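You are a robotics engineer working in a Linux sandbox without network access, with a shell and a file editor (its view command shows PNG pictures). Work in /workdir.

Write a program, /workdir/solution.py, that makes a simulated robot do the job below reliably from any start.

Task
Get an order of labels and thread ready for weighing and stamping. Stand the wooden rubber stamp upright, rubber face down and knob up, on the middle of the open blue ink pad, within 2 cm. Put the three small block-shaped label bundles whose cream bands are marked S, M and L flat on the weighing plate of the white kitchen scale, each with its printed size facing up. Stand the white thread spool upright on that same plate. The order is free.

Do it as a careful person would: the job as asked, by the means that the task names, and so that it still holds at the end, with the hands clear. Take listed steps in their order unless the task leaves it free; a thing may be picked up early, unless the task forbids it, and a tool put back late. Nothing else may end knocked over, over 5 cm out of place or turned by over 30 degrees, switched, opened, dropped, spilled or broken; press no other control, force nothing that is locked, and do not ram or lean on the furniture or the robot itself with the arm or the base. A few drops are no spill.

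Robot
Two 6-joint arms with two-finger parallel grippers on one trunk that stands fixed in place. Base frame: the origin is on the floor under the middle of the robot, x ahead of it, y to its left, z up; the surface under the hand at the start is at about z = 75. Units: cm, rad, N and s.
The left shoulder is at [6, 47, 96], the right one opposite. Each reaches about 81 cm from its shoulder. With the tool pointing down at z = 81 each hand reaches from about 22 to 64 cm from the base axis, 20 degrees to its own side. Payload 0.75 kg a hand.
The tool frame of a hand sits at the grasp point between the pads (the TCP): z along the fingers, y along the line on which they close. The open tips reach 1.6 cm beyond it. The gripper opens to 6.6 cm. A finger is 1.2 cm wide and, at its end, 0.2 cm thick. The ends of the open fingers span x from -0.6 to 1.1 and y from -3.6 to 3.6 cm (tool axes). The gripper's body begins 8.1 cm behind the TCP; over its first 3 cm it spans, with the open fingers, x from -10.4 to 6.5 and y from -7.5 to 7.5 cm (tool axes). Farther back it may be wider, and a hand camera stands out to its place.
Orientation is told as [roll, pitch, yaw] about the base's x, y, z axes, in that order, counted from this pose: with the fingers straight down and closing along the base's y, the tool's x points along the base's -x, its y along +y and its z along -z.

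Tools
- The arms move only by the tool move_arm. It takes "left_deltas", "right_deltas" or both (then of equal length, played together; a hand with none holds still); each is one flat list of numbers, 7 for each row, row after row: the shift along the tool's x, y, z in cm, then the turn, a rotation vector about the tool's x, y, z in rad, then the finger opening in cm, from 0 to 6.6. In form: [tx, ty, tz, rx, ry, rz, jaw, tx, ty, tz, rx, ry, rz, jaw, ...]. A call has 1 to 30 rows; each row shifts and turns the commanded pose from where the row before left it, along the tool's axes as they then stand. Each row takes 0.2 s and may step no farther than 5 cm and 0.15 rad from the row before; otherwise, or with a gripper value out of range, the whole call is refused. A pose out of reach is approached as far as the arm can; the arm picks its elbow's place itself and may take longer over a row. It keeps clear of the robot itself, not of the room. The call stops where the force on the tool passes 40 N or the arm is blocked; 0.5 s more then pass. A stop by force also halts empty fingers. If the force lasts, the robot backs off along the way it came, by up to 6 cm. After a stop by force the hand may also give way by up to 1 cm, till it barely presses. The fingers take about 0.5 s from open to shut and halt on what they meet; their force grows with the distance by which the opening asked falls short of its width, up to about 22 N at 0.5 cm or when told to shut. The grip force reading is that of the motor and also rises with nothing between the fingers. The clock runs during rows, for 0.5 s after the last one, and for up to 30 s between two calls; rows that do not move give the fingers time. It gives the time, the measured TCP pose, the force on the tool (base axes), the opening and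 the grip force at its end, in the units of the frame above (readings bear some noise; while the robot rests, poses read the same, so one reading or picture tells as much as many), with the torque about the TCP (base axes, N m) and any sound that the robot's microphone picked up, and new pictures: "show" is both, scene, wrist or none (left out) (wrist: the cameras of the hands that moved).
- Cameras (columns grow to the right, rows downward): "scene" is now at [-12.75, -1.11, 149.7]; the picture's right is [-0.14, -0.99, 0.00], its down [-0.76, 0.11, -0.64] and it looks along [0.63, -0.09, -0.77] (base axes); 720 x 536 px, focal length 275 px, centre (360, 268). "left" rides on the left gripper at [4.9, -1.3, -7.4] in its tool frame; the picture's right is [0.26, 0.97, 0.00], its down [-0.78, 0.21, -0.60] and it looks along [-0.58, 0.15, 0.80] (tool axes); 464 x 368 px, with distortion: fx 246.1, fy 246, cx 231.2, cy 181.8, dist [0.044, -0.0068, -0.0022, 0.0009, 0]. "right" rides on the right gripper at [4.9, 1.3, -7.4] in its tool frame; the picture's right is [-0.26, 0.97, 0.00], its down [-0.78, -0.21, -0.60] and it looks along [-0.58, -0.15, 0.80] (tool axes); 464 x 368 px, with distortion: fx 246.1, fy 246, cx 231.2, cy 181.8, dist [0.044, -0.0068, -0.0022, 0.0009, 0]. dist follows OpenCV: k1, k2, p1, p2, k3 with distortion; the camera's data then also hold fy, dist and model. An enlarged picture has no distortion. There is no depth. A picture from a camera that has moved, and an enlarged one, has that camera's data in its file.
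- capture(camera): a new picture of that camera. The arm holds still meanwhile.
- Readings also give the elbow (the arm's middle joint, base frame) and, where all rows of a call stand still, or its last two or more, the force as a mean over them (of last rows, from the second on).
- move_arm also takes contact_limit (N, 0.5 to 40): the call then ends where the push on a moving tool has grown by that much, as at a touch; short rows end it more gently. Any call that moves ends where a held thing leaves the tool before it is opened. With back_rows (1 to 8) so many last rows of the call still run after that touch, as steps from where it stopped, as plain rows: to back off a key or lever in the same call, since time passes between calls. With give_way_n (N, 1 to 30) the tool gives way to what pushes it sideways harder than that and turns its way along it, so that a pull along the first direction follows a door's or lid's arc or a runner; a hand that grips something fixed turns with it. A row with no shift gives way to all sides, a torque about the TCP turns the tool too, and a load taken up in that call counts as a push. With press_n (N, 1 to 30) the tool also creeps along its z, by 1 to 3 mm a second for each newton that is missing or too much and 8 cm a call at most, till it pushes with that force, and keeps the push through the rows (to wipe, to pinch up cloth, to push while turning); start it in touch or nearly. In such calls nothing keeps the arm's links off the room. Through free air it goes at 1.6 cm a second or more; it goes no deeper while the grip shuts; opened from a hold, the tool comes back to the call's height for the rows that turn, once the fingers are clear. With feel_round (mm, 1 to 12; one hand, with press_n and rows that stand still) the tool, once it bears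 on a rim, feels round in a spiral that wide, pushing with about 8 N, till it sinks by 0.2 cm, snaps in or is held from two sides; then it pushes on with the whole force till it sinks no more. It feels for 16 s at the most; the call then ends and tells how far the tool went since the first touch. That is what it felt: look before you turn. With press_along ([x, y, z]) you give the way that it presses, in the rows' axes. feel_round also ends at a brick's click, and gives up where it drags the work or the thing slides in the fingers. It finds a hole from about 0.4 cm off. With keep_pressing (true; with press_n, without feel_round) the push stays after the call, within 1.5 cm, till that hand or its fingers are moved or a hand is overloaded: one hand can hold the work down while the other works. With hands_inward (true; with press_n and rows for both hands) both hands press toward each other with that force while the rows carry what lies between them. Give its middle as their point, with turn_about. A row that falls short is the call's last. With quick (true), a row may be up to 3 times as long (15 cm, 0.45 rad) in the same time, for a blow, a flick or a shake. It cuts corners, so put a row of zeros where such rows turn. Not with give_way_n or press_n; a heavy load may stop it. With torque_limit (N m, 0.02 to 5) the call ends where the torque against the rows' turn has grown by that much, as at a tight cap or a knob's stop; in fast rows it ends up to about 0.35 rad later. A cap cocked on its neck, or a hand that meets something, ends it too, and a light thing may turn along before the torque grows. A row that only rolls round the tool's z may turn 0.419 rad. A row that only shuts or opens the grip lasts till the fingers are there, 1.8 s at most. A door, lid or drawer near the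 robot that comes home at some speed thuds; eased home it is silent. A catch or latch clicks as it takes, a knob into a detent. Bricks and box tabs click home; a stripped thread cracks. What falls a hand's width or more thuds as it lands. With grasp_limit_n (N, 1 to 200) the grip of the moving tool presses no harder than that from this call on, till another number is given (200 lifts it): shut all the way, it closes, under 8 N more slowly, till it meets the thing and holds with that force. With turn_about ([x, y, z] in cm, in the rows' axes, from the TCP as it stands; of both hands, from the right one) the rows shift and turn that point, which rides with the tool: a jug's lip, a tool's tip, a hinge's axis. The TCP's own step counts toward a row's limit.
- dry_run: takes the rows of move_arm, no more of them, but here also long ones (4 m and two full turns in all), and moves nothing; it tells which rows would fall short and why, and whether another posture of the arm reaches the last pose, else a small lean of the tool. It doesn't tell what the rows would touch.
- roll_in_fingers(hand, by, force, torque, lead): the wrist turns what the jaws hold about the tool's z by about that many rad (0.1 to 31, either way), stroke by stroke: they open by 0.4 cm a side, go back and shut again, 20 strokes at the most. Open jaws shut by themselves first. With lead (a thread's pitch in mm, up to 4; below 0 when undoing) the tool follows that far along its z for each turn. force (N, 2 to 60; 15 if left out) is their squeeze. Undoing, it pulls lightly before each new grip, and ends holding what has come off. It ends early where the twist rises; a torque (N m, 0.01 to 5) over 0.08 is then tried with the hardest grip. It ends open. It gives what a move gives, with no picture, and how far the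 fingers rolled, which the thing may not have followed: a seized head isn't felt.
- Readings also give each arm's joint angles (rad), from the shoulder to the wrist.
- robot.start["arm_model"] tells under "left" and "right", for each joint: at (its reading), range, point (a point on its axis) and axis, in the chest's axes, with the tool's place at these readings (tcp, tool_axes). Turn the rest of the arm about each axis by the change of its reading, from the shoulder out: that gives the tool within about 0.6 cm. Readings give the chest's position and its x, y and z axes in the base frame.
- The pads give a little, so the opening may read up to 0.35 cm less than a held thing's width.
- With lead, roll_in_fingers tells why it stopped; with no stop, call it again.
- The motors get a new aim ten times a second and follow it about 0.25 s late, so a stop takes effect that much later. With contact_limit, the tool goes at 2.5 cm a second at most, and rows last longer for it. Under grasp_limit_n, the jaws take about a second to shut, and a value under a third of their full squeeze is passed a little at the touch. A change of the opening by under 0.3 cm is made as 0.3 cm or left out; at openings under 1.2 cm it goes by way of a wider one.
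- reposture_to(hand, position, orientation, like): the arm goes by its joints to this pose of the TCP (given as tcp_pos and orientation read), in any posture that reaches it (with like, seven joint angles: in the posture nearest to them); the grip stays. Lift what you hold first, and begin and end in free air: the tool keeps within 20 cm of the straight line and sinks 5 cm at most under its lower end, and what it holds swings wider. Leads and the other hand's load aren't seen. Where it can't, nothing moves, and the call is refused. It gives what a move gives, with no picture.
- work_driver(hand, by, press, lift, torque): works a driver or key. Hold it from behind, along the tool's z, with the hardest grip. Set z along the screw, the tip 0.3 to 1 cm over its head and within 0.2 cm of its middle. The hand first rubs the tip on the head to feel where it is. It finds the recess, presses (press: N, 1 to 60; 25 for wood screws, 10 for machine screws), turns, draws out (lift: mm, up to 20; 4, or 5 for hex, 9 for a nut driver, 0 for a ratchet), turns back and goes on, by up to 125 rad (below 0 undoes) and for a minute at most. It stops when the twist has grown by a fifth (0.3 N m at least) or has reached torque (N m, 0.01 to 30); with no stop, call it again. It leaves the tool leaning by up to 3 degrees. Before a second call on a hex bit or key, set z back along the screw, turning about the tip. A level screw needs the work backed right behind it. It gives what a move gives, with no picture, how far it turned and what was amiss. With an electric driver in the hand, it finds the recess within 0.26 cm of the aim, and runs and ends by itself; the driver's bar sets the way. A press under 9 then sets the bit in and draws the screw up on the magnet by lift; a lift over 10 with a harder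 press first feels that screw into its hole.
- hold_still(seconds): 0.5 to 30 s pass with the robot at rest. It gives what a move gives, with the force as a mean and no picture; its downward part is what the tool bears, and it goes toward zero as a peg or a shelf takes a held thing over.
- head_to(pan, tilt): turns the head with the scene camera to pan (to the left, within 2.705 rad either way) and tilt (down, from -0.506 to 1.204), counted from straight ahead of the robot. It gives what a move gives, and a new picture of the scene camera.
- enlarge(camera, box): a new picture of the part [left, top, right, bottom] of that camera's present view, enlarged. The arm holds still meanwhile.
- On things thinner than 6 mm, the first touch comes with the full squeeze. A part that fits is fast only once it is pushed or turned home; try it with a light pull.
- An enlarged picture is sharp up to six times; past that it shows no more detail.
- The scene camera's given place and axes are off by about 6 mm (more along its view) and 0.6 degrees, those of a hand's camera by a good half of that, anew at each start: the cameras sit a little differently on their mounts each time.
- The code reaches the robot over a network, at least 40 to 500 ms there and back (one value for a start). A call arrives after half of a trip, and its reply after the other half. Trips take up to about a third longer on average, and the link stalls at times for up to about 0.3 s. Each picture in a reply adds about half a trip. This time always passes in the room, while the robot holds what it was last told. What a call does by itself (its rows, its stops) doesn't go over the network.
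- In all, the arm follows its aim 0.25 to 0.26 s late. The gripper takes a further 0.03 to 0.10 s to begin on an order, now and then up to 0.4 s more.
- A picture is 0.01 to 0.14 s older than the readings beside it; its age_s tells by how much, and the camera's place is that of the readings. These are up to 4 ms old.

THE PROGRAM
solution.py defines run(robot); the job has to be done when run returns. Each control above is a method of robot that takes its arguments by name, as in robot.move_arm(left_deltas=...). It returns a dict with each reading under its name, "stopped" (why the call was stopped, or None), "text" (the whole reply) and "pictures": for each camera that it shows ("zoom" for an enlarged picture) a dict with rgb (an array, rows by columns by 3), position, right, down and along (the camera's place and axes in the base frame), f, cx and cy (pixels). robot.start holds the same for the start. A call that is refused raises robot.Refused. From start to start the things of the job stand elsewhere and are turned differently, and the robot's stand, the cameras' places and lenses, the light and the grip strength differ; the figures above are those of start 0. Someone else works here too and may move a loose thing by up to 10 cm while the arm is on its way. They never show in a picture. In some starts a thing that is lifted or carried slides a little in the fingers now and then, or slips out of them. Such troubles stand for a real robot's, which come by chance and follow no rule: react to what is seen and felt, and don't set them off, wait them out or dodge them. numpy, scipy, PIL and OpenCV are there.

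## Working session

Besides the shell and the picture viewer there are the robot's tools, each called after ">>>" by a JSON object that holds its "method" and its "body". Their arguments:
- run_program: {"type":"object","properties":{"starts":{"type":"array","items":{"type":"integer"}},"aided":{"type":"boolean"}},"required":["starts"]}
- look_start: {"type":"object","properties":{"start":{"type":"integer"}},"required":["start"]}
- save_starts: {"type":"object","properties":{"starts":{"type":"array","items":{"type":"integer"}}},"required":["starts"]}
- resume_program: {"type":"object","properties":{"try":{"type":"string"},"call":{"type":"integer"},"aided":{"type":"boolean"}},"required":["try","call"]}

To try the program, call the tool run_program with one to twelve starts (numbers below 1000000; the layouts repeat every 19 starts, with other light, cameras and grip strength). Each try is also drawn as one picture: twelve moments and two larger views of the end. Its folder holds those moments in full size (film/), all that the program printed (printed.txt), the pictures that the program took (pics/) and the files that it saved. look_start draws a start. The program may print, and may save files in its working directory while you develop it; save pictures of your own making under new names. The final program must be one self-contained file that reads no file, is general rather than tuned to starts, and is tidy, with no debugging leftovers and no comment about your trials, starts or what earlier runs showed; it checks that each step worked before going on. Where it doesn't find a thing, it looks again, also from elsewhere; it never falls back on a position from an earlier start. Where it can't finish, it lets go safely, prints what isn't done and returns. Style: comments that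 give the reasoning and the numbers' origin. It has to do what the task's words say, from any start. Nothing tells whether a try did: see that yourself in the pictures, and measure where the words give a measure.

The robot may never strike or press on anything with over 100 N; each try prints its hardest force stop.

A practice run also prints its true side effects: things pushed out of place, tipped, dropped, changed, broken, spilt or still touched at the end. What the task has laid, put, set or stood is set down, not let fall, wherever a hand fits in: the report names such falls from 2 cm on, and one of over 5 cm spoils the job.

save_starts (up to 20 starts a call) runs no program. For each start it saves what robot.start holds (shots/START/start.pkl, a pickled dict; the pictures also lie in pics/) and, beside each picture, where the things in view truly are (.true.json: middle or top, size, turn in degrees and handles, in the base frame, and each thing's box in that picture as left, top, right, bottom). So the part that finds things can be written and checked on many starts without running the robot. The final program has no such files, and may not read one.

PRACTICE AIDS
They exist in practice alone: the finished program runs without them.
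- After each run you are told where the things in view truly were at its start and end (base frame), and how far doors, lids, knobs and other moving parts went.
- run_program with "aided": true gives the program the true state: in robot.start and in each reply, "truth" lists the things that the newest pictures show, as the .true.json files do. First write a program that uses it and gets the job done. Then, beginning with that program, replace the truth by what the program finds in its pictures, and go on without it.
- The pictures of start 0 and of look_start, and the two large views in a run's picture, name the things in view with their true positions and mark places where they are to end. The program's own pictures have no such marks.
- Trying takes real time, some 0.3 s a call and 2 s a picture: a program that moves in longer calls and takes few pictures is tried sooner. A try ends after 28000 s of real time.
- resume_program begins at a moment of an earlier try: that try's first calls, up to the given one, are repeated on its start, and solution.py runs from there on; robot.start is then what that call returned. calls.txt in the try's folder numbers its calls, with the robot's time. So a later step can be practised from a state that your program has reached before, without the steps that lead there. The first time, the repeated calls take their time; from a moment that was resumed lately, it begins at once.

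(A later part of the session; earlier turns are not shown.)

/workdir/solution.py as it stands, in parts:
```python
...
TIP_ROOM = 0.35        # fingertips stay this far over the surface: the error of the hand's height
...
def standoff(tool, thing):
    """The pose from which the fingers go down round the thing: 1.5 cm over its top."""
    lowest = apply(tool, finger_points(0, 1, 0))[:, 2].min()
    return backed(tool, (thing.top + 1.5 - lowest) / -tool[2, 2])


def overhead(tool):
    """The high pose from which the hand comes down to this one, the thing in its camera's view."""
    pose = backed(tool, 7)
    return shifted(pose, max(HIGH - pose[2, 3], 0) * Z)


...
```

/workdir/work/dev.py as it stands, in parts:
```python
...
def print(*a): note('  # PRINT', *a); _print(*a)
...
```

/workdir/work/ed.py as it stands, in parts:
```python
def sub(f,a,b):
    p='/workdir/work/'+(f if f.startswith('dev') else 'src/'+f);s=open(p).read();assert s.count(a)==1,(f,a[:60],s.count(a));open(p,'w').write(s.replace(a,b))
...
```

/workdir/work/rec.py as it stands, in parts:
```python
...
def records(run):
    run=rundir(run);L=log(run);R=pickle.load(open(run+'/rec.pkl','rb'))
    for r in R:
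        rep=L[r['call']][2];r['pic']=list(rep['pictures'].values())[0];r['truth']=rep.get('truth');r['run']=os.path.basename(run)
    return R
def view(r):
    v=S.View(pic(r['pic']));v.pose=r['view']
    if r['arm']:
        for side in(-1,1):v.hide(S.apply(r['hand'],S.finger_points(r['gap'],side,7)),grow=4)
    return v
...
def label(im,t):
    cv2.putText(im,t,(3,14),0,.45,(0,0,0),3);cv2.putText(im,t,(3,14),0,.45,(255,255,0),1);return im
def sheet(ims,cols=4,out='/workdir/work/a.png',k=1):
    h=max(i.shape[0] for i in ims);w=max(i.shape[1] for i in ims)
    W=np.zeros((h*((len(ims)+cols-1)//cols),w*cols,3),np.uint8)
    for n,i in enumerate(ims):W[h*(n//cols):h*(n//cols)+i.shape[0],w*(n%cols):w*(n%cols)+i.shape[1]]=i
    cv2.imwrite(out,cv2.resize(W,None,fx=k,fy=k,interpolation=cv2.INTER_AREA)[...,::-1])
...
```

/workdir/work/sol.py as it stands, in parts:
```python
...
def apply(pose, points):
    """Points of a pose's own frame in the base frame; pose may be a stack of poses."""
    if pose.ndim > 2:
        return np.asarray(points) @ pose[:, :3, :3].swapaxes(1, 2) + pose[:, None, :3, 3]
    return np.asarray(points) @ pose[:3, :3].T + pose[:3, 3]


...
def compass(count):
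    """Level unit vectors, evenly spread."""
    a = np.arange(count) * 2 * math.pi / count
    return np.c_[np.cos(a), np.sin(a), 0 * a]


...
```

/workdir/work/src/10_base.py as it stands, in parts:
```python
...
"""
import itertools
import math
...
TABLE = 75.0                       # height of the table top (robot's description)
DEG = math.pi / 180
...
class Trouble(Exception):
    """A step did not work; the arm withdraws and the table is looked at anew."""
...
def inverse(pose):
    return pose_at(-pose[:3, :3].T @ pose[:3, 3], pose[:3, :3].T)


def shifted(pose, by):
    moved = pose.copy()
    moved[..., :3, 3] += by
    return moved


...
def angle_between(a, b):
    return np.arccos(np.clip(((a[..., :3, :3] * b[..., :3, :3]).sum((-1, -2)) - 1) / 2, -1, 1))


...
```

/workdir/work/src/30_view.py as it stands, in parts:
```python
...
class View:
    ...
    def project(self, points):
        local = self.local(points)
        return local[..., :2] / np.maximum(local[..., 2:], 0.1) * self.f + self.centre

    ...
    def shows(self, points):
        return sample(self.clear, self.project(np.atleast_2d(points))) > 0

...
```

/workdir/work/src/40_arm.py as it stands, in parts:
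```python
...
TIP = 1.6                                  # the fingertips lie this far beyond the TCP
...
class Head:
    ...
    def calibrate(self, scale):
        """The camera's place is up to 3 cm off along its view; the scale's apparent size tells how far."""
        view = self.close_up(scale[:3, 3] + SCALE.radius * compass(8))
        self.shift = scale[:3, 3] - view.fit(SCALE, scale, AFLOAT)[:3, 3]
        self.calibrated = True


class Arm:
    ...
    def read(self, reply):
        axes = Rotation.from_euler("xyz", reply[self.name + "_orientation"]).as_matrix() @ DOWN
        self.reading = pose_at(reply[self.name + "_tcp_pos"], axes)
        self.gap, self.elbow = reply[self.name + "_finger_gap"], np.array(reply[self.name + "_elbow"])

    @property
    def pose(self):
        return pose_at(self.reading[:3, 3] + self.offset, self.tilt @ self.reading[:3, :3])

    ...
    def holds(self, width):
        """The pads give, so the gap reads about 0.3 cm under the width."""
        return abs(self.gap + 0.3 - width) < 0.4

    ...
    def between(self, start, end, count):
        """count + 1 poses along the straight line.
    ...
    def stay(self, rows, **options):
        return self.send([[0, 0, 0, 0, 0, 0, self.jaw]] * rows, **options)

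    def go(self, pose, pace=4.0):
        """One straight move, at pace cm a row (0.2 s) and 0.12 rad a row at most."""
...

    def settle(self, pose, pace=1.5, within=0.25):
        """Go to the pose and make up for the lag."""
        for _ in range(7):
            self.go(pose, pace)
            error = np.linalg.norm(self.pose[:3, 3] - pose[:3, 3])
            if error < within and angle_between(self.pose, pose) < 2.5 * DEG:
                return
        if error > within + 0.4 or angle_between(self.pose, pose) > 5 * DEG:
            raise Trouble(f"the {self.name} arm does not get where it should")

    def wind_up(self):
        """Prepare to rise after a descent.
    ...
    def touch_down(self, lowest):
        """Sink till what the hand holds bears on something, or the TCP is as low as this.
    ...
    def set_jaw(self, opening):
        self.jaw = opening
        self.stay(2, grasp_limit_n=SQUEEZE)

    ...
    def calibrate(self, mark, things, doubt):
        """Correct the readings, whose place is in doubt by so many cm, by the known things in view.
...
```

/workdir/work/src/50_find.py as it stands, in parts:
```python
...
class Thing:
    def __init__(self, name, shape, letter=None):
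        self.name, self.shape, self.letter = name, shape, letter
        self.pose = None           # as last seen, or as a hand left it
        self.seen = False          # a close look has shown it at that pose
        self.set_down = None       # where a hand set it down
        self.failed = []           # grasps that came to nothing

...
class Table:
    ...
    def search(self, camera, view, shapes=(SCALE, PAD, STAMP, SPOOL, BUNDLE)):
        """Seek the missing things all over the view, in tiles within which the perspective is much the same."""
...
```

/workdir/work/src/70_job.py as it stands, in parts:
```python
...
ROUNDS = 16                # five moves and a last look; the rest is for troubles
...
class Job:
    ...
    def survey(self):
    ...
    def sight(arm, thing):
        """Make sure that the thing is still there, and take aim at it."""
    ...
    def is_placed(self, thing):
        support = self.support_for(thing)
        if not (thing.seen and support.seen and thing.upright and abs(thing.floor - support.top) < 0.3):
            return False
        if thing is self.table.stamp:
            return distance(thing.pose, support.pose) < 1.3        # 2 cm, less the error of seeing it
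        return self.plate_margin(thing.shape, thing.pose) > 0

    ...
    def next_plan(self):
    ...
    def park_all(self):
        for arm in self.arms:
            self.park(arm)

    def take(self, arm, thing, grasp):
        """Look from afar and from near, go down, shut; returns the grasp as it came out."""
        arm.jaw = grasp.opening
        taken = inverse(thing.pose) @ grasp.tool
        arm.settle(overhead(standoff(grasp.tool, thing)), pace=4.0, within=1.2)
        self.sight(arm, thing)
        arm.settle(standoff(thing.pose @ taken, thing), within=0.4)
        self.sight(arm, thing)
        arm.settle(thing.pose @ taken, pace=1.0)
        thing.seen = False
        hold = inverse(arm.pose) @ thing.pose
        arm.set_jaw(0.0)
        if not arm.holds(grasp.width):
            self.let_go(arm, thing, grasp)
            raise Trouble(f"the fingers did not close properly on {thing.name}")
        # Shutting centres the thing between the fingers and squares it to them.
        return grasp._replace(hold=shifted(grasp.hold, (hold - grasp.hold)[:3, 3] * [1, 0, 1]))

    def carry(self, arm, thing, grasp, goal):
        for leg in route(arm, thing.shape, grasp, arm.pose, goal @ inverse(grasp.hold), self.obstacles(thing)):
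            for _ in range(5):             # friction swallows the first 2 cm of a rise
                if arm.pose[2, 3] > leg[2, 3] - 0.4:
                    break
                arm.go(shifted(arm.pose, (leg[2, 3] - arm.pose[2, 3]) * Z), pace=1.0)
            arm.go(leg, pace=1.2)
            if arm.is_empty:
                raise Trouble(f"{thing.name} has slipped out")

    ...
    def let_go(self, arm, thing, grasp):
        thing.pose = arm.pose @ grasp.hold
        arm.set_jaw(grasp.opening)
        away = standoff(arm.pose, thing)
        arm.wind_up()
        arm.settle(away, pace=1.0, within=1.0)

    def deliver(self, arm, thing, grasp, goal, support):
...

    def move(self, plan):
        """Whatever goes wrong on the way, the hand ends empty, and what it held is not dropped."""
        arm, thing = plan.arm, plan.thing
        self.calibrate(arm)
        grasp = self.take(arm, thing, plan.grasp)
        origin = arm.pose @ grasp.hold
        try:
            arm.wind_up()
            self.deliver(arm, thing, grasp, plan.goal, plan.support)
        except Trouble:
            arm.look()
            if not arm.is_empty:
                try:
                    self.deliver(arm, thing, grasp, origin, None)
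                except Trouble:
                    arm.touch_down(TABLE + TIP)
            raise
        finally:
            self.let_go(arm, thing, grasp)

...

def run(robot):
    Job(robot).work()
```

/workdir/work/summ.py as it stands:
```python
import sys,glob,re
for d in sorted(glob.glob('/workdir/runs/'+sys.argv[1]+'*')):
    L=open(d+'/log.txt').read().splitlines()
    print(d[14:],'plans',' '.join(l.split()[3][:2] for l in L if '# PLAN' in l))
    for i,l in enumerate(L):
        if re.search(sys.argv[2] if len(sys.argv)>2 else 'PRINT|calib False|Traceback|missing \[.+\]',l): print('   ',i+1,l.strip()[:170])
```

```bash
cd /workdir; cat work/ed.py; python3 - <<'E'
import sys;sys.path.insert(0,'work')
from ed import *
sub('40_arm.py','''        self.gap, self.elbow = reply[self.name + "_finger_gap"], np.array(reply[self.name + "_elbow"])
''','''        self.gap, self.elbow = reply[self.name + "_finger_gap"], np.array(reply[self.name + "_elbow"])
        self.upward_force = reply[self.name + "_contact_force"][2]
''')
sub('40_arm.py','''    def settle(self, pose, pace=1.5, within=0.25):
        """Go to the pose and make up for the lag."""
        for _ in range(7):
            self.go(pose, pace)
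            error = np.linalg.norm(self.pose[:3, 3] - pose[:3, 3])
            if error < within and angle_between(self.pose, pose) < 2.5 * DEG:
                return
        if error > within + 0.4 or angle_between(self.pose, pose) > 5 * DEG:
            raise Trouble(f"the {self.name} arm does not get where it should")
''','''    def is_at(self, pose, within, degrees):
        return np.linalg.norm((self.pose - pose)[:3, 3]) < within and angle_between(self.pose, pose) < degrees * DEG

    def settle(self, pose, pace, within):
        """Go to the pose and make up for the lag."""
        for _ in range(7):
            self.go(pose, pace)
            if self.is_at(pose, within, 2.5):
                return
        if not self.is_at(pose, within + 0.4, 5):
            raise Trouble(f"the {self.name} arm does not get where it should")

    def reach_down(self, pose):
        """The last way down.  A finger that meets something is not pushed on, but relieved."""
        for _ in range(4):
            self.go(pose, pace=1.0)
            if self.upward_force > 12:                 # friction alone reads up to 10 N upward
                self.go(shifted(self.pose, 0.8 * Z))   # the soft joints press with about 10 N a cm
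                break
            if self.is_at(pose, 0.3, 3):
                break
        if not self.is_at(pose, 0.8, 5):
            raise Trouble(f"the {self.name} hand does not get down round the thing")
''')
sub('50_find.py','''        self.set_down = None       # where a hand set it down
''','')
between('70_job.py','    def take(self, arm, thing, grasp):','    def carry(self','''    def approach(self, arm, thing, grasp):
        """Stop twice above the thing, to look at it from afar and from near; returns where to take it."""
        arm.jaw = grasp.opening
        taken = inverse(thing.pose) @ grasp.tool
        arm.settle(overhead(standoff(grasp.tool, thing)), pace=4.0, within=1.2)
        self.sight(arm, thing)
        arm.settle(standoff(thing.pose @ taken, thing), pace=1.5, within=0.4)
        self.sight(arm, thing)
        return thing.pose @ taken

    @staticmethod
    def take(arm, thing, grasp):
        """Returns the grasp as it came out."""
        hold = inverse(arm.pose) @ thing.pose
        arm.set_jaw(0.0)
        if not arm.holds(grasp.width):
            raise Trouble(f"the fingers did not close properly on {thing.name}")
        # Shutting centres the thing between the fingers and squares it to them.
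        return grasp._replace(hold=shifted(grasp.hold, (hold - grasp.hold)[:3, 3] * [1, 0, 1]))

''')
between('70_job.py','    def move(self, plan):','def run(robot)','''    def put_back(self, arm, thing, grasp, origin):
        """After a trouble: back to where it came from if it is still held well, else down on the spot."""
        arm.stay(3)                        # time for the fingers to shut, should they be empty
        if arm.holds(grasp.width):
            with contextlib.suppress(Trouble):
                self.deliver(arm, thing, grasp, origin, None)
                return
        if not arm.is_empty:
            arm.touch_down(TABLE + TIP + TIP_ROOM)

    def move(self, plan):
        """Whatever goes wrong on the way, the hand ends empty, and what it held is not dropped."""
        arm, thing, grasp = plan.arm, plan.thing, plan.grasp
        self.calibrate(arm)
        tool = self.approach(arm, thing, grasp)
        origin, thing.seen = thing.pose, False
        try:
            arm.reach_down(tool)
            grasp = self.take(arm, thing, grasp)
            try:
                arm.wind_up()
                self.deliver(arm, thing, grasp, plan.goal, plan.support)
            except Trouble:
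                self.put_back(arm, thing, grasp, origin)
                raise
        finally:
            self.let_go(arm, thing, grasp)

    def work(self):
        for rounds_left in reversed(range(ROUNDS)):
            plan = None
            try:
                self.park_all()
                self.survey()
                plan = rounds_left and self.next_plan()
                if not plan:
                    break
                self.move(plan)
            except Trouble as trouble:
                print("trouble:", trouble)
                if plan:
                    plan.thing.failed.append(plan.grasp.tool)
        left = [thing.name for thing in self.loads if not self.is_placed(thing)]
        print("not done: " + ", ".join(left) if left else "done")


''')
sub('10_base.py','import itertools','import contextlib\nimport itertools')
E
sed -i 's/_wrap(Job, .take., lambda r, \*a: _HOLD/_wrap(Job, "take", lambda r, *a: _HOLD/' work/dev.py; sed -i "s/else 'PRINT/else r'PRINT/" work/summ.py; work/build.sh work/dev.py; python3 -c "import ast;ast.parse(open('solution.py').read())"; tail -75 work/src/70_job.py | head -30; python3 - <<'E'
import glob,re,numpy as np
F=[]
for f in glob.glob('/workdir/runs/01[34]*/log.txt'):
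    for l in open(f):
        m=re.search(r'settle<take.*F \[(.*?)\]',l)
        if m:F.append(float(m.group(1).split()[2]))
print(np.unique(F,return_counts=True))
E
```

```text
def sub(f,a,b):
    p='/workdir/work/'+(f if f.startswith('dev') else 'src/'+f);s=open(p).read();assert s.count(a)==1,(f,a[:60],s.count(a));open(p,'w').write(s.replace(a,b))
def between(f,a,b,new):
    p='/workdir/work/src/'+f;s=open(p).read();assert s.count(a)==1,(f,a,s.count(a));i=s.index(a);j=s.index(b,i+1) if b else len(s);open(p,'w').write(s[:i]+new+s[j:])
        return True

    def let_go(self, arm, thing, grasp):
        thing.pose = arm.pose @ grasp.hold
        arm.set_jaw(grasp.opening)
        away = standoff(arm.pose, thing)
        arm.wind_up()
        arm.settle(away, pace=1.0, within=1.0)

    def deliver(self, arm, thing, grasp, goal, support):
        for _ in range(3):
            self.carry(arm, thing, grasp, goal)
            thing.pose = arm.pose @ grasp.hold
            if support is None or not self.has_moved(support, arm, thing):
                break
            _, goal = best_goal(arm, grasp, self.destination(thing), self.obstacles(thing))
            if goal is None:
                raise Trouble(f"{support.name} has moved out of reach")
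        if support:
            view = arm.look()
            view.hide(apply(arm.pose @ grasp.hold, thing.shape.hull), grow=6)
            arm.align(support.pose, view.refine([(support.shape, support.pose)], goal[:3, 3], [0.5, 0.5, 0, 0, 0, 0],
                                                (20, 14, 9, 5, 3)) @ support.pose)
        tool = goal @ inverse(grasp.hold)
        arm.settle(shifted(tool, 0.8 * Z), pace=0.8, within=0.3)
        arm.touch_down(tool[2, 3] - 0.8)

    def put_back(self, arm, thing, grasp, origin):
        """After a trouble: back to where it came from if it is still held well, else down on the spot."""
        arm.stay(3)                        # time for the fingers to shut, should they be empty
(array([-9., -7., -6., -5., -4., -3., -2., -1., -0.,  1.,  2.,  3.,  4.,
        5.,  6.,  7.,  8.,  9., 10., 11., 12., 14., 23.]), array([  2,   5,   3,   3,   5,   7,  26,  26,  27,  25,  18,  18,  47,
        85, 101,  25,   5,   1,   2,   2,   1,   1,   1]))
```

>>> {"method": "run_program", "body": {"starts": [100,101,102,103,104,105,106,107,108,109,110,111]}}

```text
start 100: the program ran to its end; ended at 262 s after 178 calls; force stops 0; side effects: none; picture: runs/015_start100/film.png
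truly, at the start (base frame, cm): rubber stamp middle [41.5, 17.0, 78.9], turned 0.0 degrees; ink pad middle [47.6, 32.7, 75.6], turned 18.0 degrees; label bundle middle [38.9, -22.0, 75.7], turned 21.0 degrees; kitchen scale pan top [50.8, -5.0, 76.8], turned -90.0 degrees; label bundle middle [50.8, -29.8, 75.7], turned -113.0 degrees; label bundle middle [41.9, -31.8, 75.7], turned 153.0 degrees; thread spool middle [38.2, 25.6, 77.1], turned -92.0 degrees; kitchen scale tare button middle [40.4, -10.5, 76.9], slid to -0.0 (shut 0.0, open 0.2); kitchen scale middle [49.0, -5.0, 75.9], turned -90.0 degrees; size label middle [63.1, -17.4, 74.9], turned 26.0 degrees; size label middle [63.1, -23.5, 74.9], turned -16.0 degrees; size label middle [63.6, -20.4, 74.9], turned 21.0 degrees; size label middle [63.2, -26.5, 74.9], turned 0.0 degrees; size label middle [63.7, -14.5, 74.9], turned 19.0 degrees; size label middle [63.8, -29.5, 74.9], turned 20.0 degrees; size label middle [67.5, -20.4, 74.9], turned -2.0 degrees
truly, at the end (base frame, cm): rubber stamp middle [47.8, 32.5, 80.0], turned 6.0 degrees; ink pad middle [47.6, 32.7, 75.6], turned 18.0 degrees; label bundle middle [46.9, -8.8, 77.5], turned 89.0 degrees; kitchen scale pan top [50.8, -5.0, 76.8], turned -90.0 degrees; label bundle middle [52.9, -8.8, 77.5], turned -150.0 degrees; label bundle middle [47.6, -1.3, 77.5], turned 88.0 degrees; thread spool middle [52.7, -1.5, 78.9], turned -149.0 degrees
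truly, parts that move: kitchen scale tare button slides from 0 (shut) to 2 (open) mm: -0 at the start, -0 to -0 on the way, -0 at the end
done

start 101: the program ran to its end; ended at 337 s after 175 calls; force stops 0; side effects: none; picture: runs/015_start101/film.png
truly, at the start (base frame, cm): rubber stamp middle [49.7, 26.9, 78.9], turned 0.0 degrees; ink pad middle [35.2, 25.1, 75.6], turned -177.0 degrees; label bundle middle [44.3, -15.7, 75.7], turned 10.0 degrees; kitchen scale pan top [45.8, 0.0, 76.8], turned -90.0 degrees; label bundle middle [31.8, -25.9, 75.7], turned 120.0 degrees; label bundle middle [42.4, -34.9, 75.7], turned -103.0 degrees; thread spool middle [38.5, 15.8, 77.1], turned 76.0 degrees; kitchen scale tare button middle [35.4, -5.5, 76.9], slid to -0.0 (shut 0.0, open 0.2); kitchen scale middle [44.0, 0.0, 75.9], turned -90.0 degrees; size label middle [58.1, -12.5, 74.9], turned 26.0 degrees; pink rag middle [57.0, 80.7, 75.2], its own corners [[53.3, 85.8, 75.0], [52.9, 75.6, 75.1], [56.8, 73.6, 75.4], [63.6, 85.8, 75.4]], 75% lying open; size label middle [58.7, -9.5, 74.9], turned 19.0 degrees; size label middle [58.6, -15.4, 74.9], turned 21.0 degrees; size label middle [58.1, -18.5, 74.9], turned -16.0 degrees; size label middle [58.2, -21.5, 74.9], turned 0.0 degrees; size label middle [58.8, -24.5, 74.9], turned 20.0 degrees
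truly, at the end (base frame, cm): rubber stamp middle [35.7, 24.6, 80.0], turned 4.0 degrees; ink pad middle [35.2, 25.1, 75.6], turned -177.0 degrees; label bundle middle [41.9, -4.0, 77.5], turned 89.0 degrees; kitchen scale pan top [45.8, 0.0, 76.8], turned -90.0 degrees; label bundle middle [47.4, -3.9, 77.5], turned 30.0 degrees; label bundle middle [41.7, 3.9, 77.5], turned -92.0 degrees; thread spool middle [47.7, 3.8, 78.9], turned 17.0 degrees; pen middle [63.7, 43.0, 75.3], turned 14.0 degrees
truly, parts that move: kitchen scale tare button slides from 0 (shut) to 2 (open) mm: -0 at the start, -0 to -0 on the way, -0 at the end
done

start 102: the program ran to its end; ended at 276 s after 167 calls; force stops 0; side effects: none; picture: runs/015_start102/film.png
truly, at the start (base frame, cm): rubber stamp middle [50.1, 13.8, 78.9], turned 0.0 degrees; ink pad middle [48.5, 29.5, 75.6], turned -99.0 degrees; label bundle middle [35.4, -30.7, 75.7], turned 130.0 degrees; kitchen scale pan top [45.8, -10.0, 76.8], turned -90.0 degrees; label bundle middle [29.9, -26.8, 75.7], turned 90.0 degrees; label bundle middle [46.9, -42.1, 75.7], turned 158.0 degrees; thread spool middle [28.8, -3.9, 77.1], turned 167.0 degrees; kitchen scale middle [44.0, -10.0, 75.9], turned -90.0 degrees; kitchen scale tare button middle [35.4, -15.5, 76.9], slid to -0.0 (shut 0.0, open 0.2); size label middle [58.1, -28.5, 74.9], turned -16.0 degrees; size label middle [58.2, -31.5, 74.9], turned 0.0 degrees; size label middle [58.8, -34.5, 74.9], turned 20.0 degrees; size label middle [58.6, -25.4, 74.9], turned 21.0 degrees; size label middle [58.1, -22.4, 74.9], turned 26.0 degrees; notebook middle [63.5, 22.3, 75.4], turned -158.0 degrees; size label middle [58.7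, -19.5, 74.9], turned 19.0 degrees
truly, at the end (base frame, cm): rubber stamp middle [48.6, 29.4, 80.0], turned 72.0 degrees; ink pad middle [48.5, 29.5, 75.6], turned -99.0 degrees; label bundle middle [41.9, -13.8, 77.5], turned 90.0 degrees; kitchen scale pan top [45.8, -10.0, 76.8], turned -90.0 degrees; label bundle middle [48.0, -13.8, 77.5], turned 90.0 degrees; label bundle middle [41.7, -6.0, 77.5], turned -90.0 degrees; thread spool middle [48.1, -5.5, 78.9], turned -149.0 degrees; kitchen scale tare button middle [35.4, -15.5, 76.9], slid to -0.0 (shut 0.0, open 0.2); size label middle [58.8, -34.5, 74.9], turned 20.0 degrees; size label middle [58.2, -31.5, 74.9], turned 0.0 degrees; size label middle [58.1, -28.5, 74.9], turned -16.0 degrees; size label middle [62.7, -34.4, 74.9], turned -21.0 degrees; pink rag middle [57.0, 70.7, 75.2], its own corners [[53.3, 75.8, 75.0], [52.9, 65.6, 75.1], [56.8, 63.6, 75.4], [63.6, 75.8, 75.4]], 75% lying open; size label middle [58.6, -25.4, 74.9], turned 21.0 degrees
truly, parts that move: kitchen scale tare button slides from 0 (shut) to 2 (open) mm: -0 at the start, -0 to -0 on the way, -0 at the end
done

start 103: the program ran to its end; ended at 276 s after 182 calls; force stops 0; side effects: none; picture: runs/015_start103/film.png
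truly, at the start (base frame, cm): rubber stamp middle [37.3, 15.6, 78.9], turned 0.0 degrees; ink pad middle [35.5, 29.0, 75.6], turned 160.0 degrees; label bundle middle [44.2, -29.6, 75.7], turned 155.0 degrees; kitchen scale pan top [40.8, -10.0, 76.8], turned -90.0 degrees; label bundle middle [27.2, -29.1, 75.7], turned -11.0 degrees; label bundle middle [27.9, -35.1, 75.7], turned -126.0 degrees; thread spool middle [24.5, 20.5, 77.1], turned 164.0 degrees; size label middle [53.2, -31.5, 74.9], turned 0.0 degrees; size label middle [53.1, -28.5, 74.9], turned -16.0 degrees; size label middle [53.8, -34.5, 74.9], turned 20.0 degrees; size label middle [53.6, -25.4, 74.9], turned 21.0 degrees; size label middle [53.1, -22.4, 74.9], turned 26.0 degrees; size label middle [57.2, -31.5, 74.9], turned -34.0 degrees; size label middle [57.6, -28.6, 74.9], turned 1.0 degrees; size label middle [57.7, -34.4, 74.9], turned -21.0 degrees; sorting tray middle [57.5, -27.0, 75.3], turned -90.0 degrees
truly, at the end (base frame, cm): rubber stamp middle [35.5, 29.0, 80.0], turned -11.0 degrees; ink pad middle [35.5, 29.0, 75.6], turned 160.0 degrees; label bundle middle [36.7, -13.8, 77.5], turned 90.0 degrees; kitchen scale pan top [40.8, -10.0, 76.8], turned -90.0 degrees; label bundle middle [42.5, -13.8, 77.5], turned 0.0 degrees; label bundle middle [36.8, -5.6, 77.5], turned -89.0 degrees; thread spool middle [42.9, -6.2, 78.9], turned -108.0 degrees; kitchen scale tare button middle [30.4, -15.5, 76.9], slid to -0.0 (shut 0.0, open 0.2); pen middle [58.7, 33.0, 75.3], turned 14.0 degrees; pink rag middle [52.0, 70.7, 75.2], its own corners [[48.3, 75.8, 75.0], [47.9, 65.6, 75.1], [51.8, 63.6, 75.4], [58.6, 75.8, 75.4]], 75% lying open; size label middle [53.6, -25.4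, 74.9], turned 21.0 degrees; marker middle [60.6, 29.5, 75.9], turned -70.0 degrees; size label middle [53.1, -22.4, 74.9], turned 26.0 degrees; sorting tray middle [57.5, -27.0, 75.3], turned -90.0 degrees; S and M label tub middle [66.1, 41.5, 79.0], turned -93.0 degrees; size label middle [57.5, -25.4, 74.9], turned -2.0 degrees
truly, parts that move: kitchen scale tare button slides from 0 (shut) to 2 (open) mm: -0 at the start, -0 to -0 on the way, -0 at the end
trouble: bundle S is not where it was
done

start 104: the program ran to its end; ended at 278 s after 174 calls; force stops 0; side effects: none; picture: runs/015_start104/film.png
truly, at the start (base frame, cm): rubber stamp middle [52.7, 8.2, 78.9], turned 0.0 degrees; ink pad middle [47.7, 20.5, 75.6], turned -34.0 degrees; label bundle middle [54.0, -36.7, 75.7], turned 119.0 degrees; kitchen scale pan top [50.8, -10.0, 76.8], turned -90.0 degrees; label bundle middle [41.0, -33.1, 75.7], turned 106.0 degrees; label bundle middle [50.0, -30.7, 75.7], turned 154.0 degrees; thread spool middle [42.5, 2.4, 77.1], turned 172.0 degrees; kitchen scale tare button middle [40.4, -15.5, 76.9], slid to -0.0 (shut 0.0, open 0.2); kitchen scale middle [49.0, -10.0, 75.9], turned -90.0 degrees; size label middle [63.1, -28.5, 74.9], turned -16.0 degrees; size label middle [63.2, -31.5, 74.9], turned 0.0 degrees; size label middle [63.8, -34.5, 74.9], turned 20.0 degrees; size label middle [63.6, -25.4, 74.9], turned 21.0 degrees; size label middle [63.1, -22.5, 74.9], turned 26.0 degrees; size label middle [67.2, -31.5, 74.9], turned -34.0 degrees; size label middle [67.6, -28.6, 74.9], turned 1.0 degrees
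truly, at the end (base frame, cm): rubber stamp middle [47.5, 20.9, 80.0], turned -22.0 degrees; ink pad middle [47.7, 20.5, 75.6], turned -34.0 degrees; label bundle middle [47.1, -13.9, 77.5], turned 90.0 degrees; kitchen scale pan top [50.9, -10.0, 76.8], turned -90.0 degrees; label bundle middle [47.2, -5.9, 77.5], turned 90.0 degrees; label bundle middle [52.9, -13.9, 77.5], turned -165.0 degrees; thread spool middle [55.6, -8.0, 78.9], turned 142.0 degrees; kitchen scale tare button middle [40.5, -15.4, 76.9], slid to -0.0 (shut 0.0, open 0.2)
truly, parts that move: kitchen scale tare button slides from 0 (shut) to 2 (open) mm: -0 at the start, -0 to -0 on the way, -0 at the end
trouble: bundle M is not where it was
done

start 105: the program ran to its end; ended at 325 s after 195 calls; force stops 0; side effects: none; picture: runs/015_start105/film.png
truly, at the start (base frame, cm): rubber stamp middle [50.2, 20.8, 78.9], turned 0.0 degrees; ink pad middle [32.6, 19.7, 75.6], turned 21.0 degrees; label bundle middle [45.4, -20.0, 75.7], turned -97.0 degrees; kitchen scale pan top [45.8, -5.0, 76.8], turned -90.0 degrees; label bundle middle [36.4, -24.3, 75.7], turned -27.0 degrees; label bundle middle [28.3, -27.9, 75.7], turned -143.0 degrees; thread spool middle [30.8, 10.7, 77.1], turned -102.0 degrees; kitchen scale tare button middle [35.4, -10.5, 76.9], slid to -0.0 (shut 0.0, open 0.2); kitchen scale middle [44.0, -5.0, 75.9], turned -90.0 degrees; size label middle [58.1, -23.5, 74.9], turned -16.0 degrees; size label middle [58.2, -26.5, 74.9], turned 0.0 degrees; size label middle [58.6, -20.4, 74.9], turned 21.0 degrees; size label middle [58.1, -17.5, 74.9], turned 26.0 degrees; size label middle [58.8, -29.5, 74.9], turned 20.0 degrees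; size label middle [58.7, -14.5, 74.9], turned 19.0 degrees; size label middle [62.2, -26.5, 74.9], turned -34.0 degrees
truly, at the end (base frame, cm): rubber stamp middle [32.5, 19.6, 80.0], turned 13.0 degrees; ink pad middle [32.6, 19.7, 75.6], turned 21.0 degrees; label bundle middle [41.7, -9.1, 77.5], turned -90.0 degrees; kitchen scale pan top [45.8, -5.0, 76.8], turned -90.0 degrees; label bundle middle [47.8, -9.0, 77.5], turned -90.0 degrees; label bundle middle [42.0, -0.8, 77.5], turned 89.0 degrees; thread spool middle [48.4, -1.2, 78.9], turned -131.0 degrees; pen middle [63.7, 38.0, 75.3], turned 14.0 degrees; kitchen scale tare button middle [35.4, -10.5, 76.9], slid to -0.0 (shut 0.0, open 0.2); marker middle [65.6, 34.5, 75.9], turned -70.0 degrees
truly, parts that move: kitchen scale tare button slides from 0 (shut) to 2 (open) mm: -0 at the start, -0 to -0 on the way, -0 at the end
trouble: bundle M is not where it was
trouble: the spool is not where it was
trouble: the spool is not where it was
done

start 106: the program ran to its end; ended at 294 s after 169 calls; force stops 0; side effects: none; picture: runs/015_start106/film.png
truly, at the start (base frame, cm): rubber stamp middle [44.7, 14.2, 78.9], turned 0.0 degrees; ink pad middle [44.4, 32.4, 75.6], turned -6.0 degrees; label bundle middle [37.7, -32.6, 75.7], turned -12.0 degrees; kitchen scale pan top [40.8, -5.0, 76.8], turned -90.0 degrees; label bundle middle [32.0, -21.3, 75.7], turned 107.0 degrees; label bundle middle [43.4, -19.4, 75.7], turned -74.0 degrees; thread spool middle [23.0, 20.2, 77.1], turned 129.0 degrees; kitchen scale tare button middle [30.4, -10.5, 76.9], slid to -0.0 (shut 0.0, open 0.2); kitchen scale middle [39.0, -5.0, 75.9], turned -90.0 degrees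; size label middle [53.1, -17.4, 74.9], turned 26.0 degrees; size label middle [53.7, -14.5, 74.9], turned 19.0 degrees; size label middle [53.6, -20.4, 74.9], turned 21.0 degrees; size label middle [53.1, -23.5, 74.9], turned -16.0 degrees; size label middle [53.2, -26.5, 74.9], turned 0.0 degrees; size label middle [57.6, -17.4, 74.9], turned -32.0 degrees; size label middle [58.0, -14.5, 74.9], turned -20.0 degrees
truly, at the end (base frame, cm): rubber stamp middle [44.3, 32.5, 80.0], turned 7.0 degrees; ink pad middle [44.4, 32.4, 75.6], turned -6.0 degrees; label bundle middle [38.8, -8.8, 77.5], turned -1.0 degrees; kitchen scale pan top [40.8, -5.1, 76.8], turned -90.0 degrees; label bundle middle [37.3, -2.9, 77.5], turned 74.0 degrees; label bundle middle [44.9, -8.9, 77.5], turned -91.0 degrees; thread spool middle [45.1, -0.8, 78.9], turned -142.0 degrees; pen middle [58.7, 38.0, 75.3], turned 14.0 degrees; marker middle [60.6, 34.5, 75.9], turned -70.0 degrees; size label middle [57.7, -29.4, 74.9], turned -21.0 degrees; kitchen scale tare button middle [30.4, -10.5, 76.9], slid to -0.0 (shut 0.0, open 0.2); size label middle [57.2, -26.5, 74.9], turned -34.0 degrees; S and M label tub middle [66.1, 46.5, 79.0], turned -93.0 degrees; notebook middle [58.5, 27.3, 75.4], turned -158.0 degrees; size label middle [53.6, -20.4, 74.9], turned 21.0 degrees; pink rag middle [52.0, 75.7, 75.2], its own corners [[48.3, 80.8, 75.0], [47.9, 70.6, 75.1], [51.8, 68.6, 75.4], [58.6, 80.8, 75.4]], 75% lying open
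truly, parts that move: kitchen scale tare button slides from 0 (shut) to 2 (open) mm: -0 at the start, -0 to -0 on the way, -0 at the end
done

start 107: the program ran to its end; ended at 256 s after 164 calls; force stops 0; side effects: none; picture: runs/015_start107/film.png
truly, at the start (base frame, cm): rubber stamp middle [48.7, 2.9, 78.9], turned 0.0 degrees; ink pad middle [37.2, 18.4, 75.6], turned -80.0 degrees; label bundle middle [46.4, -34.8, 75.7], turned 128.0 degrees; kitchen scale pan top [45.8, -10.0, 76.8], turned -90.0 degrees; label bundle middle [39.9, -25.4, 75.7], turned 119.0 degrees; label bundle middle [34.3, -23.4, 75.7], turned 85.0 degrees; thread spool middle [27.8, 9.1, 77.1], turned -90.0 degrees; kitchen scale middle [44.0, -10.0, 75.9], turned -90.0 degrees; kitchen scale tare button middle [35.4, -15.5, 76.9], slid to -0.0 (shut 0.0, open 0.2); size label middle [58.2, -31.5, 74.9], turned 0.0 degrees; size label middle [58.1, -28.5, 74.9], turned -16.0 degrees; size label middle [58.8, -34.5, 74.9], turned 20.0 degrees; size label middle [58.6, -25.4, 74.9], turned 21.0 degrees; size label middle [58.1, -22.5, 74.9], turned 26.0 degrees; size label middle [62.2, -31.5, 74.9], turned -34.0 degrees; size label middle [62.6, -28.6, 74.9], turned 1.0 degrees
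truly, at the end (base frame, cm): rubber stamp middle [36.9, 18.9, 80.0], turned -71.0 degrees; ink pad middle [37.2, 18.4, 75.6], turned -80.0 degrees; label bundle middle [43.5, -14.0, 77.5], turned 166.0 degrees; kitchen scale pan top [45.8, -10.0, 76.8], turned -90.0 degrees; label bundle middle [41.7, -6.0, 77.5], turned 90.0 degrees; label bundle middle [50.0, -11.6, 77.5], turned 60.0 degrees; thread spool middle [50.1, -5.1, 78.9], turned -104.0 degrees; kitchen scale tare button middle [35.4, -15.5, 76.9], slid to -0.0 (shut 0.0, open 0.2); size label middle [58.8, -34.5, 74.9], turned 20.0 degrees; size label middle [58.2, -31.5, 74.9], turned 0.0 degrees; size label middle [62.7, -34.5, 74.9], turned -21.0 degrees
truly, parts that move: kitchen scale tare button slides from 0 (shut) to 2 (open) mm: -0 at the start, -0 to -0 on the way, -0 at the end
done

start 108: the program ran to its end; ended at 292 s after 166 calls; force stops 0; side effects: none; picture: runs/015_start108/film.png
truly, at the start (base frame, cm): rubber stamp middle [30.2, 7.9, 78.9], turned 0.0 degrees; ink pad middle [43.8, 17.1, 75.6], turned -93.0 degrees; label bundle middle [35.6, -20.9, 75.7], turned -179.0 degrees; kitchen scale pan top [40.8, -5.0, 76.8], turned -90.0 degrees; label bundle middle [28.0, -28.6, 75.7], turned -66.0 degrees; label bundle middle [44.9, -22.3, 75.7], turned -71.0 degrees; thread spool middle [21.7, 10.2, 77.1], turned -144.0 degrees; kitchen scale middle [39.0, -5.0, 75.9], turned -90.0 degrees; kitchen scale tare button middle [30.4, -10.5, 76.9], slid to -0.0 (shut 0.0, open 0.2); size label middle [53.1, -17.5, 74.9], turned 26.0 degrees; notebook middle [58.5, 27.3, 75.4], turned -158.0 degrees; size label middle [53.1, -23.5, 74.9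], turned -16.0 degrees; size label middle [53.6, -20.4, 74.9], turned 21.0 degrees; size label middle [53.2, -26.5, 74.9], turned 0.0 degrees; size label middle [53.7, -14.5, 74.9], turned 19.0 degrees; size label middle [53.8, -29.5, 74.9], turned 20.0 degrees
truly, at the end (base frame, cm): rubber stamp middle [44.1, 17.0, 80.0], turned 78.0 degrees; ink pad middle [43.8, 17.1, 75.6], turned -93.0 degrees; label bundle middle [37.0, -8.6, 77.5], turned -90.0 degrees; kitchen scale pan top [40.8, -5.0, 76.8], turned -90.0 degrees; label bundle middle [44.7, -8.9, 77.5], turned -90.0 degrees; label bundle middle [37.0, -0.5, 77.5], turned -91.0 degrees; thread spool middle [45.5, -1.6, 78.9], turned -52.0 degrees; pen middle [58.7, 38.0, 75.3], turned 14.0 degrees; marker middle [60.6, 34.5, 75.9], turned -70.0 degrees; kitchen scale tare button middle [30.4, -10.5, 76.9], slid to -0.0 (shut 0.0, open 0.2); size label middle [57.2, -26.5, 74.9], turned -34.0 degrees; notebook middle [58.5, 27.3, 75.4], turned -158.0 degrees; S and M label tub middle [66.2, 46.5, 79.0], turned -93.0 degrees; size label middle [53.6, -20.4, 74.9], turned 21.0 degrees
truly, parts that move: kitchen scale tare button slides from 0 (shut) to 2 (open) mm: -0 at the start, -0 to -0 on the way, -0 at the end
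done

start 109: the program ran to its end; ended at 256 s after 167 calls; force stops 0; side effects: none; picture: runs/015_start109/film.png
truly, at the start (base frame, cm): rubber stamp middle [43.9, 7.9, 78.9], turned 0.0 degrees; ink pad middle [45.9, 20.1, 75.6], turned -96.0 degrees; label bundle middle [47.2, -26.5, 75.7], turned 169.0 degrees; kitchen scale pan top [45.8, -10.0, 76.8], turned -90.0 degrees; label bundle middle [32.9, -24.9, 75.7], turned -72.0 degrees; label bundle middle [35.1, -35.0, 75.7], turned -46.0 degrees; thread spool middle [28.3, -0.8, 77.1], turned 93.0 degrees; kitchen scale tare button middle [35.4, -15.5, 76.9], slid to -0.0 (shut 0.0, open 0.2); size label middle [58.1, -28.5, 74.9], turned -16.0 degrees; size label middle [58.2, -31.5, 74.9], turned 0.0 degrees; kitchen scale middle [44.0, -10.0, 75.9], turned -90.0 degrees; size label middle [58.6, -25.4, 74.9], turned 21.0 degrees; size label middle [58.1, -22.5, 74.9], turned 26.0 degrees; size label middle [58.8, -34.5, 74.9], turned 20.0 degrees; size label middle [58.7, -19.5, 74.9], turned 19.0 degrees; size label middle [62.2, -31.5, 74.9], turned -34.0 degrees
truly, at the end (base frame, cm): rubber stamp middle [45.9, 19.8, 80.0], turned 73.0 degrees; ink pad middle [45.9, 20.1, 75.6], turned -96.0 degrees; label bundle middle [43.7, -14.0, 77.5], turned 180.0 degrees; kitchen scale pan top [45.8, -10.0, 76.8], turned -90.0 degrees; label bundle middle [42.0, -5.8, 77.5], turned -91.0 degrees; label bundle middle [50.0, -13.9, 77.5], turned -91.0 degrees; thread spool middle [49.8, -5.7, 78.9], turned 19.0 degrees; kitchen scale tare button middle [35.4, -15.5, 76.9], slid to -0.0 (shut 0.0, open 0.2); size label middle [58.8, -34.5, 74.9], turned 20.0 degrees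; size label middle [58.2, -31.5, 74.9], turned 0.0 degrees; size label middle [62.7, -34.5, 74.9], turned -21.0 degrees; pen middle [63.7, 33.0, 75.3], turned 14.0 degrees; size label middle [62.2, -31.5, 74.9], turned -34.0 degrees
truly, parts that move: kitchen scale tare button slides from 0 (shut) to 2 (open) mm: -0 at the start, -0 to -0 on the way, -0 at the end
done

start 110: the program ran to its end; ended at 262 s after 172 calls; force stops 0; side effects: none; picture: runs/015_start110/film.png
truly, at the start (base frame, cm): rubber stamp middle [44.2, 8.8, 78.9], turned 0.0 degrees; ink pad middle [35.9, 24.1, 75.6], turned 152.0 degrees; label bundle middle [39.0, -27.4, 75.7], turned -135.0 degrees; kitchen scale pan top [45.8, -5.0, 76.8], turned -90.0 degrees; label bundle middle [27.5, -13.8, 75.7], turned -82.0 degrees; label bundle middle [30.2, -24.0, 75.7], turned 57.0 degrees; thread spool middle [47.8, 19.7, 77.1], turned -94.0 degrees; kitchen scale tare button middle [35.4, -10.5, 76.9], slid to -0.0 (shut 0.0, open 0.2); kitchen scale middle [44.0, -5.0, 75.9], turned -90.0 degrees; size label middle [58.1, -17.4, 74.9], turned 26.0 degrees; size label middle [58.7, -14.5, 74.9], turned 19.0 degrees; size label middle [58.6, -20.4, 74.9], turned 21.0 degrees; size label middle [58.1, -23.5, 74.9], turned -16.0 degrees; size label middle [58.2, -26.5, 74.9], turned 0.0 degrees; notebook middle [63.5, 27.3, 75.4], turned -158.0 degrees; size label middle [62.6, -17.4, 74.9], turned -32.0 degrees
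truly, at the end (base frame, cm): rubber stamp middle [36.1, 24.1, 80.0], turned -17.0 degrees; ink pad middle [35.9, 24.1, 75.6], turned 152.0 degrees; label bundle middle [41.8, -8.9, 77.5], turned -90.0 degrees; kitchen scale pan top [45.7, -5.0, 76.8], turned -90.0 degrees; label bundle middle [47.9, -8.8, 77.5], turned -135.0 degrees; label bundle middle [41.8, -2.8, 77.5], turned 90.0 degrees; thread spool middle [48.4, -1.3, 78.9], turned -34.0 degrees; pen middle [63.7, 38.0, 75.3], turned 14.0 degrees; kitchen scale tare button middle [35.3, -10.5, 76.9], slid to -0.0 (shut 0.0, open 0.2)
truly, parts that move: kitchen scale tare button slides from 0 (shut) to 2 (open) mm: -0 at the start, -0 to -0 on the way, -0 at the end
done

start 111: the program ran to its end; ended at 262 s after 169 calls; force stops 0; side effects: none; picture: runs/015_start111/film.png
truly, at the start (base frame, cm): rubber stamp middle [44.6, 5.3, 78.9], turned 0.0 degrees; ink pad middle [48.2, 17.1, 75.6], turned -9.0 degrees; label bundle middle [43.6, -30.2, 75.7], turned 91.0 degrees; kitchen scale pan top [45.8, -10.0, 76.8], turned -90.0 degrees; label bundle middle [36.3, -36.0, 75.7], turned 53.0 degrees; label bundle middle [34.2, -23.8, 75.7], turned 10.0 degrees; thread spool middle [33.2, 20.1, 77.1], turned 131.0 degrees; kitchen scale tare button middle [35.4, -15.5, 76.9], slid to -0.0 (shut 0.0, open 0.2); kitchen scale middle [44.0, -10.0, 75.9], turned -90.0 degrees; size label middle [58.1, -28.5, 74.9], turned -16.0 degrees; size label middle [58.1, -22.5, 74.9], turned 26.0 degrees; size label middle [58.6, -25.4, 74.9], turned 21.0 degrees; size label middle [58.2, -31.5, 74.9], turned 0.0 degrees; size label middle [58.7, -19.5, 74.9], turned 19.0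 degrees; size label middle [58.8, -34.5, 74.9], turned 20.0 degrees; size label middle [62.5, -25.4, 74.9], turned -2.0 degrees
truly, at the end (base frame, cm): rubber stamp middle [48.1, 17.1, 80.0], turned 3.0 degrees; ink pad middle [48.2, 17.1, 75.6], turned -9.0 degrees; label bundle middle [42.2, -13.7, 77.5], turned 90.0 degrees; kitchen scale pan top [45.8, -10.0, 76.8], turned -90.0 degrees; label bundle middle [47.7, -13.8, 77.5], turned 30.0 degrees; label bundle middle [42.1, -6.0, 77.5], turned 90.0 degrees; thread spool middle [47.3, -6.2, 78.9], turned -154.0 degrees; kitchen scale tare button middle [35.4, -15.5, 76.9], slid to -0.0 (shut 0.0, open 0.2); size label middle [58.2, -31.5, 74.9], turned 0.0 degrees; size label middle [58.1, -28.5, 74.9], turned -16.0 degrees; pink rag middle [57.0, 70.7, 75.2], its own corners [[53.3, 75.8, 75.0], [52.9, 65.6, 75.1], [56.8, 63.6, 75.4], [63.6, 75.8, 75.4]], 75% lying open
truly, parts that move: kitchen scale tare button slides from 0 (shut) to 2 (open) mm: -0 at the start, -0 to -0 on the way, -0 at the end
done
```

```bash
cd /workdir; cat > work/ends.py <<'E'
import sys;sys.path.insert(0,'/workdir/work')
from rec import *
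ims=[]
for d in sorted(glob.glob('/workdir/runs/'+sys.argv[1]+'*')):
    R=[r for r in records(d) if 'survey' in r['who'] and not r['arm']]
    r=R[-1];v=view(r);p=r['things']['the scale'][0]
    best=None
    for r in R[-8:]:
        v=view(r)
        c=S.apply(p,S.PLATE_MIDDLE)
        if v.shows(c+8*S.compass(8)).all(): best=v
    v=best;px=v.project(c+10*S.compass(8));lo=np.maximum(px.min(0).astype(int),0);hi=px.max(0).astype(int)
    ims.append(label(cv2.resize(v.rgb[lo[1]:hi[1],lo[0]:hi[0]],(260,220),interpolation=cv2.INTER_CUBIC),d[-8:]))
sheet(ims,6)
E
python3 work/ends.py 015; sed -n '/PLAN the spool/,$p' runs/015_start105/log.txt | cut -c1-190 | head -60; ls runs/015_start105/film
```

```text
  # PLAN the spool right e 7.4 lean 30 w 2.5 from [30.2  10.19 77.15] yaw -0 up [0. 0. 1.] to [49.1  -1.55 78.95] yaw -15 up [0. 0. 1.] the scale
146 243s r settle<approach n20 p [28.98  3.47 89.64] F [ -6. -15.   1.] gap 6.24 0.0 
147 244s r settle<approach n1 p [29.28  4.91 89.98] F [ -8. -17.  -0.] gap 6.24 0.1 
148 245s r look n1 p [29.32  5.01 89.98] F [ -9. -15.   1.] gap 6.24 0.0 
  # locate spool 0.80 d [-0.27 -0.16 -0.07] ang 0.5
  # align [-0.27 -0.16 -0.07] local [0.33 0.05 0.07]
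149 247s r settle<approach n6 p [29.87  7.9  82.45] F [ -7. -17.   4.] gap 6.24 0.0 
150 248s r look n1 p [29.93  8.03 82.47] F [ -8. -19.   2.] gap 6.24 0.2 
  # locate spool 0.78 d [ 0.13  0.01 -0.1 ] ang 0.2
  # PRINT trouble: the spool is not where it was
151 249s r settle<park n3 p [29.77  8.02 87.37] F [-1. -2. -9.] gap 6.24 0.1 
152 250s r settle<park n1 p [29.87  8.22 90.21] F [ 9. 21. -2.] gap 6.24 0.0 
153 255s r park<park_all n22 p [ 28.11 -46.6   99.33] F [-6.  1. -9.] gap 6.24 0.1 
154 enlarge scene close_up<w<survey
155 enlarge scene close_up<w<inspect
  # close spool ['0.77 [30.2  10.18 77.15] yaw -0 up [0. 0. 1.]']
  # locate spool 0.76 d [ 0. -0.  0.] ang 0.2
  # SURVEY missing [] cpu 27
  # PLAN the spool right e 9.1 lean 24 w 2.5 from [30.2  10.18 77.15] yaw -0 up [0. 0. 1.] to [49.09 -3.55 78.95] yaw -60 up [0. 0. 1.] the scale
156 263s r settle<approach n26 p [32.87  4.82 89.51] F [-12. -20.  -2.] gap 6.24 0.1 
157 264s r settle<approach n1 p [31.79  5.94 89.85] F [ -8. -12.   1.] gap 6.24 0.1 
158 265s r look n1 p [31.84  6.02 89.87] F [-0.  1.  4.] gap 6.24 0.0 
  # locate spool 0.82 d [ 0.06 -0.07  0.  ] ang 0.0
  # align [ 0.06 -0.07  0.  ] local [0.28 0.12 0.07]
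159 267s r settle<approach n6 p [31.24  8.31 82.12] F [-11. -21.   2.] gap 6.24 0.0 
160 268s r look n1 p [31.3   8.42 82.12] F [-10. -21.   3.] gap 6.24 0.2 
  # locate spool 0.79 d [ 0.06  0.13 -0.14] ang 0.5
  # PRINT trouble: the spool is not where it was
161 269s r settle<park n4 p [31.05  8.21 87.45] F [-2. -2. -8.] gap 6.24 0.1 
162 270s r settle<park n1 p [31.44  8.64 90.03] F [-2. -3. -8.] gap 6.24 0.1 
163 276s r park<park_all n27 p [ 28.13 -46.98  99.51] F [-1.  0. -9.] gap 6.24 0.1 
164 enlarge scene close_up<w<survey
165 enlarge scene close_up<w<inspect
  # close spool ['0.77 [30.2  10.18 77.15] yaw -0 up [0. 0. 1.]']
  # locate spool 0.77 d [0. 0. 0.] ang 0.2
  # SURVEY missing [] cpu 28
  # PLAN the spool left e 10.7 lean 24 w 2.5 from [30.2  10.18 77.15] yaw -1 up [0. 0. 1.] to [47.1  -1.54 78.95] yaw -30 up [0. 0. 1.] the scale
166 281s l settle<approach n10 p [27.07 14.27 90.48] F [-5. 12.  1.] gap 6.19 0.1 
167 282s l settle<approach n1 p [26.62 13.06 89.49] F [-4. 13.  2.] gap 6.19 0.0 
168 282s l look n1 p [26.61 12.96 89.42] F [-4. 11.  2.] gap 6.19 0.0 
  # locate spool 0.79 d [1.69 0.59 0.26] ang 0.0
  # align [1.69 0.59 0.26] local [-1.   -0.62 -0.27]
169 284s l settle<approach n6 p [30.83 12.86 82.63] F [-7. 10.  5.] gap 6.19 0.1 
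170 285s l look n1 p [30.86 12.84 82.61] F [-5.  9.  5.] gap 6.19 0.0 
  # locate spool 0.71 d [-0.45 -0.16 -0.01] ang 0.1
  # align [-0.45 -0.16 -0.01] local [-0.55 -0.46 -0.26]
171 288s l reach_down<move n6 p [32.47 12.21 77.74] F [-7. 10.  5.] gap 6.19 0.0 
172 290s l set_jaw<take n2 p [32.64 12.08 77.69] F [-6. 11.  4.] gap 2.16 14.2 
173 291s l wind_up<move n1 p [32.69 12.   77.99] F [  4.  -4. -11.] gap 2.16 14.8 
174 292s l carry<deliver n3 p [32.7  12.07 80.48] F [  0.  -0. -10.] gap 2.16 14.2 
175 294s l carry<deliver n4 p [36.52  9.63 82.4 ] F [-9. 13.  2.] gap 2.16 14.9 
176 296s l carry<deliver n4 p [40.11  9.29 80.41] F [-11.  12.   4.] gap 2.16 14.1 
177 296s l carry<deliver n1 p [40.15  9.26 80.51] F [-7.  9. -3.] gap 2.16 13.9 
178 297s l carry<deliver n1 p [40.01  9.56 80.46] F [-2.  4. -7.] gap 2.16 15.1 
179 298s l carry<deliver n1 p [39.93  9.61 80.82] F [-1.  2. -9.] gap 2.16 14.5 
180 299s l carry<deliver n1 p [40.01  9.53 81.19] F [ -0.   1. -10.] gap 2.16 14.6 
181 301s l carry<deliver n4 p [44.21  6.99 83.48] F [-13.  13.   2.] gap 2.16 14.0 
182 302s l carry<deliver n4 p [47.11  5.01 81.14] F [-15.  16.   1.] gap 2.16 14.3 
183 304s l carry<deliver n4 p [49.11  0.95 81.21] F [-17.  20.   2.] gap 2.16 14.6 
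184 enlarge scene close_up<w<has_moved
00_0s.png
01_14s.png
02_37s.png
03_54s.png
04_80s.png
05_98s.png
06_128s.png
07_154s.png
08_194s.png
09_229s.png
10_284s.png
11_325s.png
```

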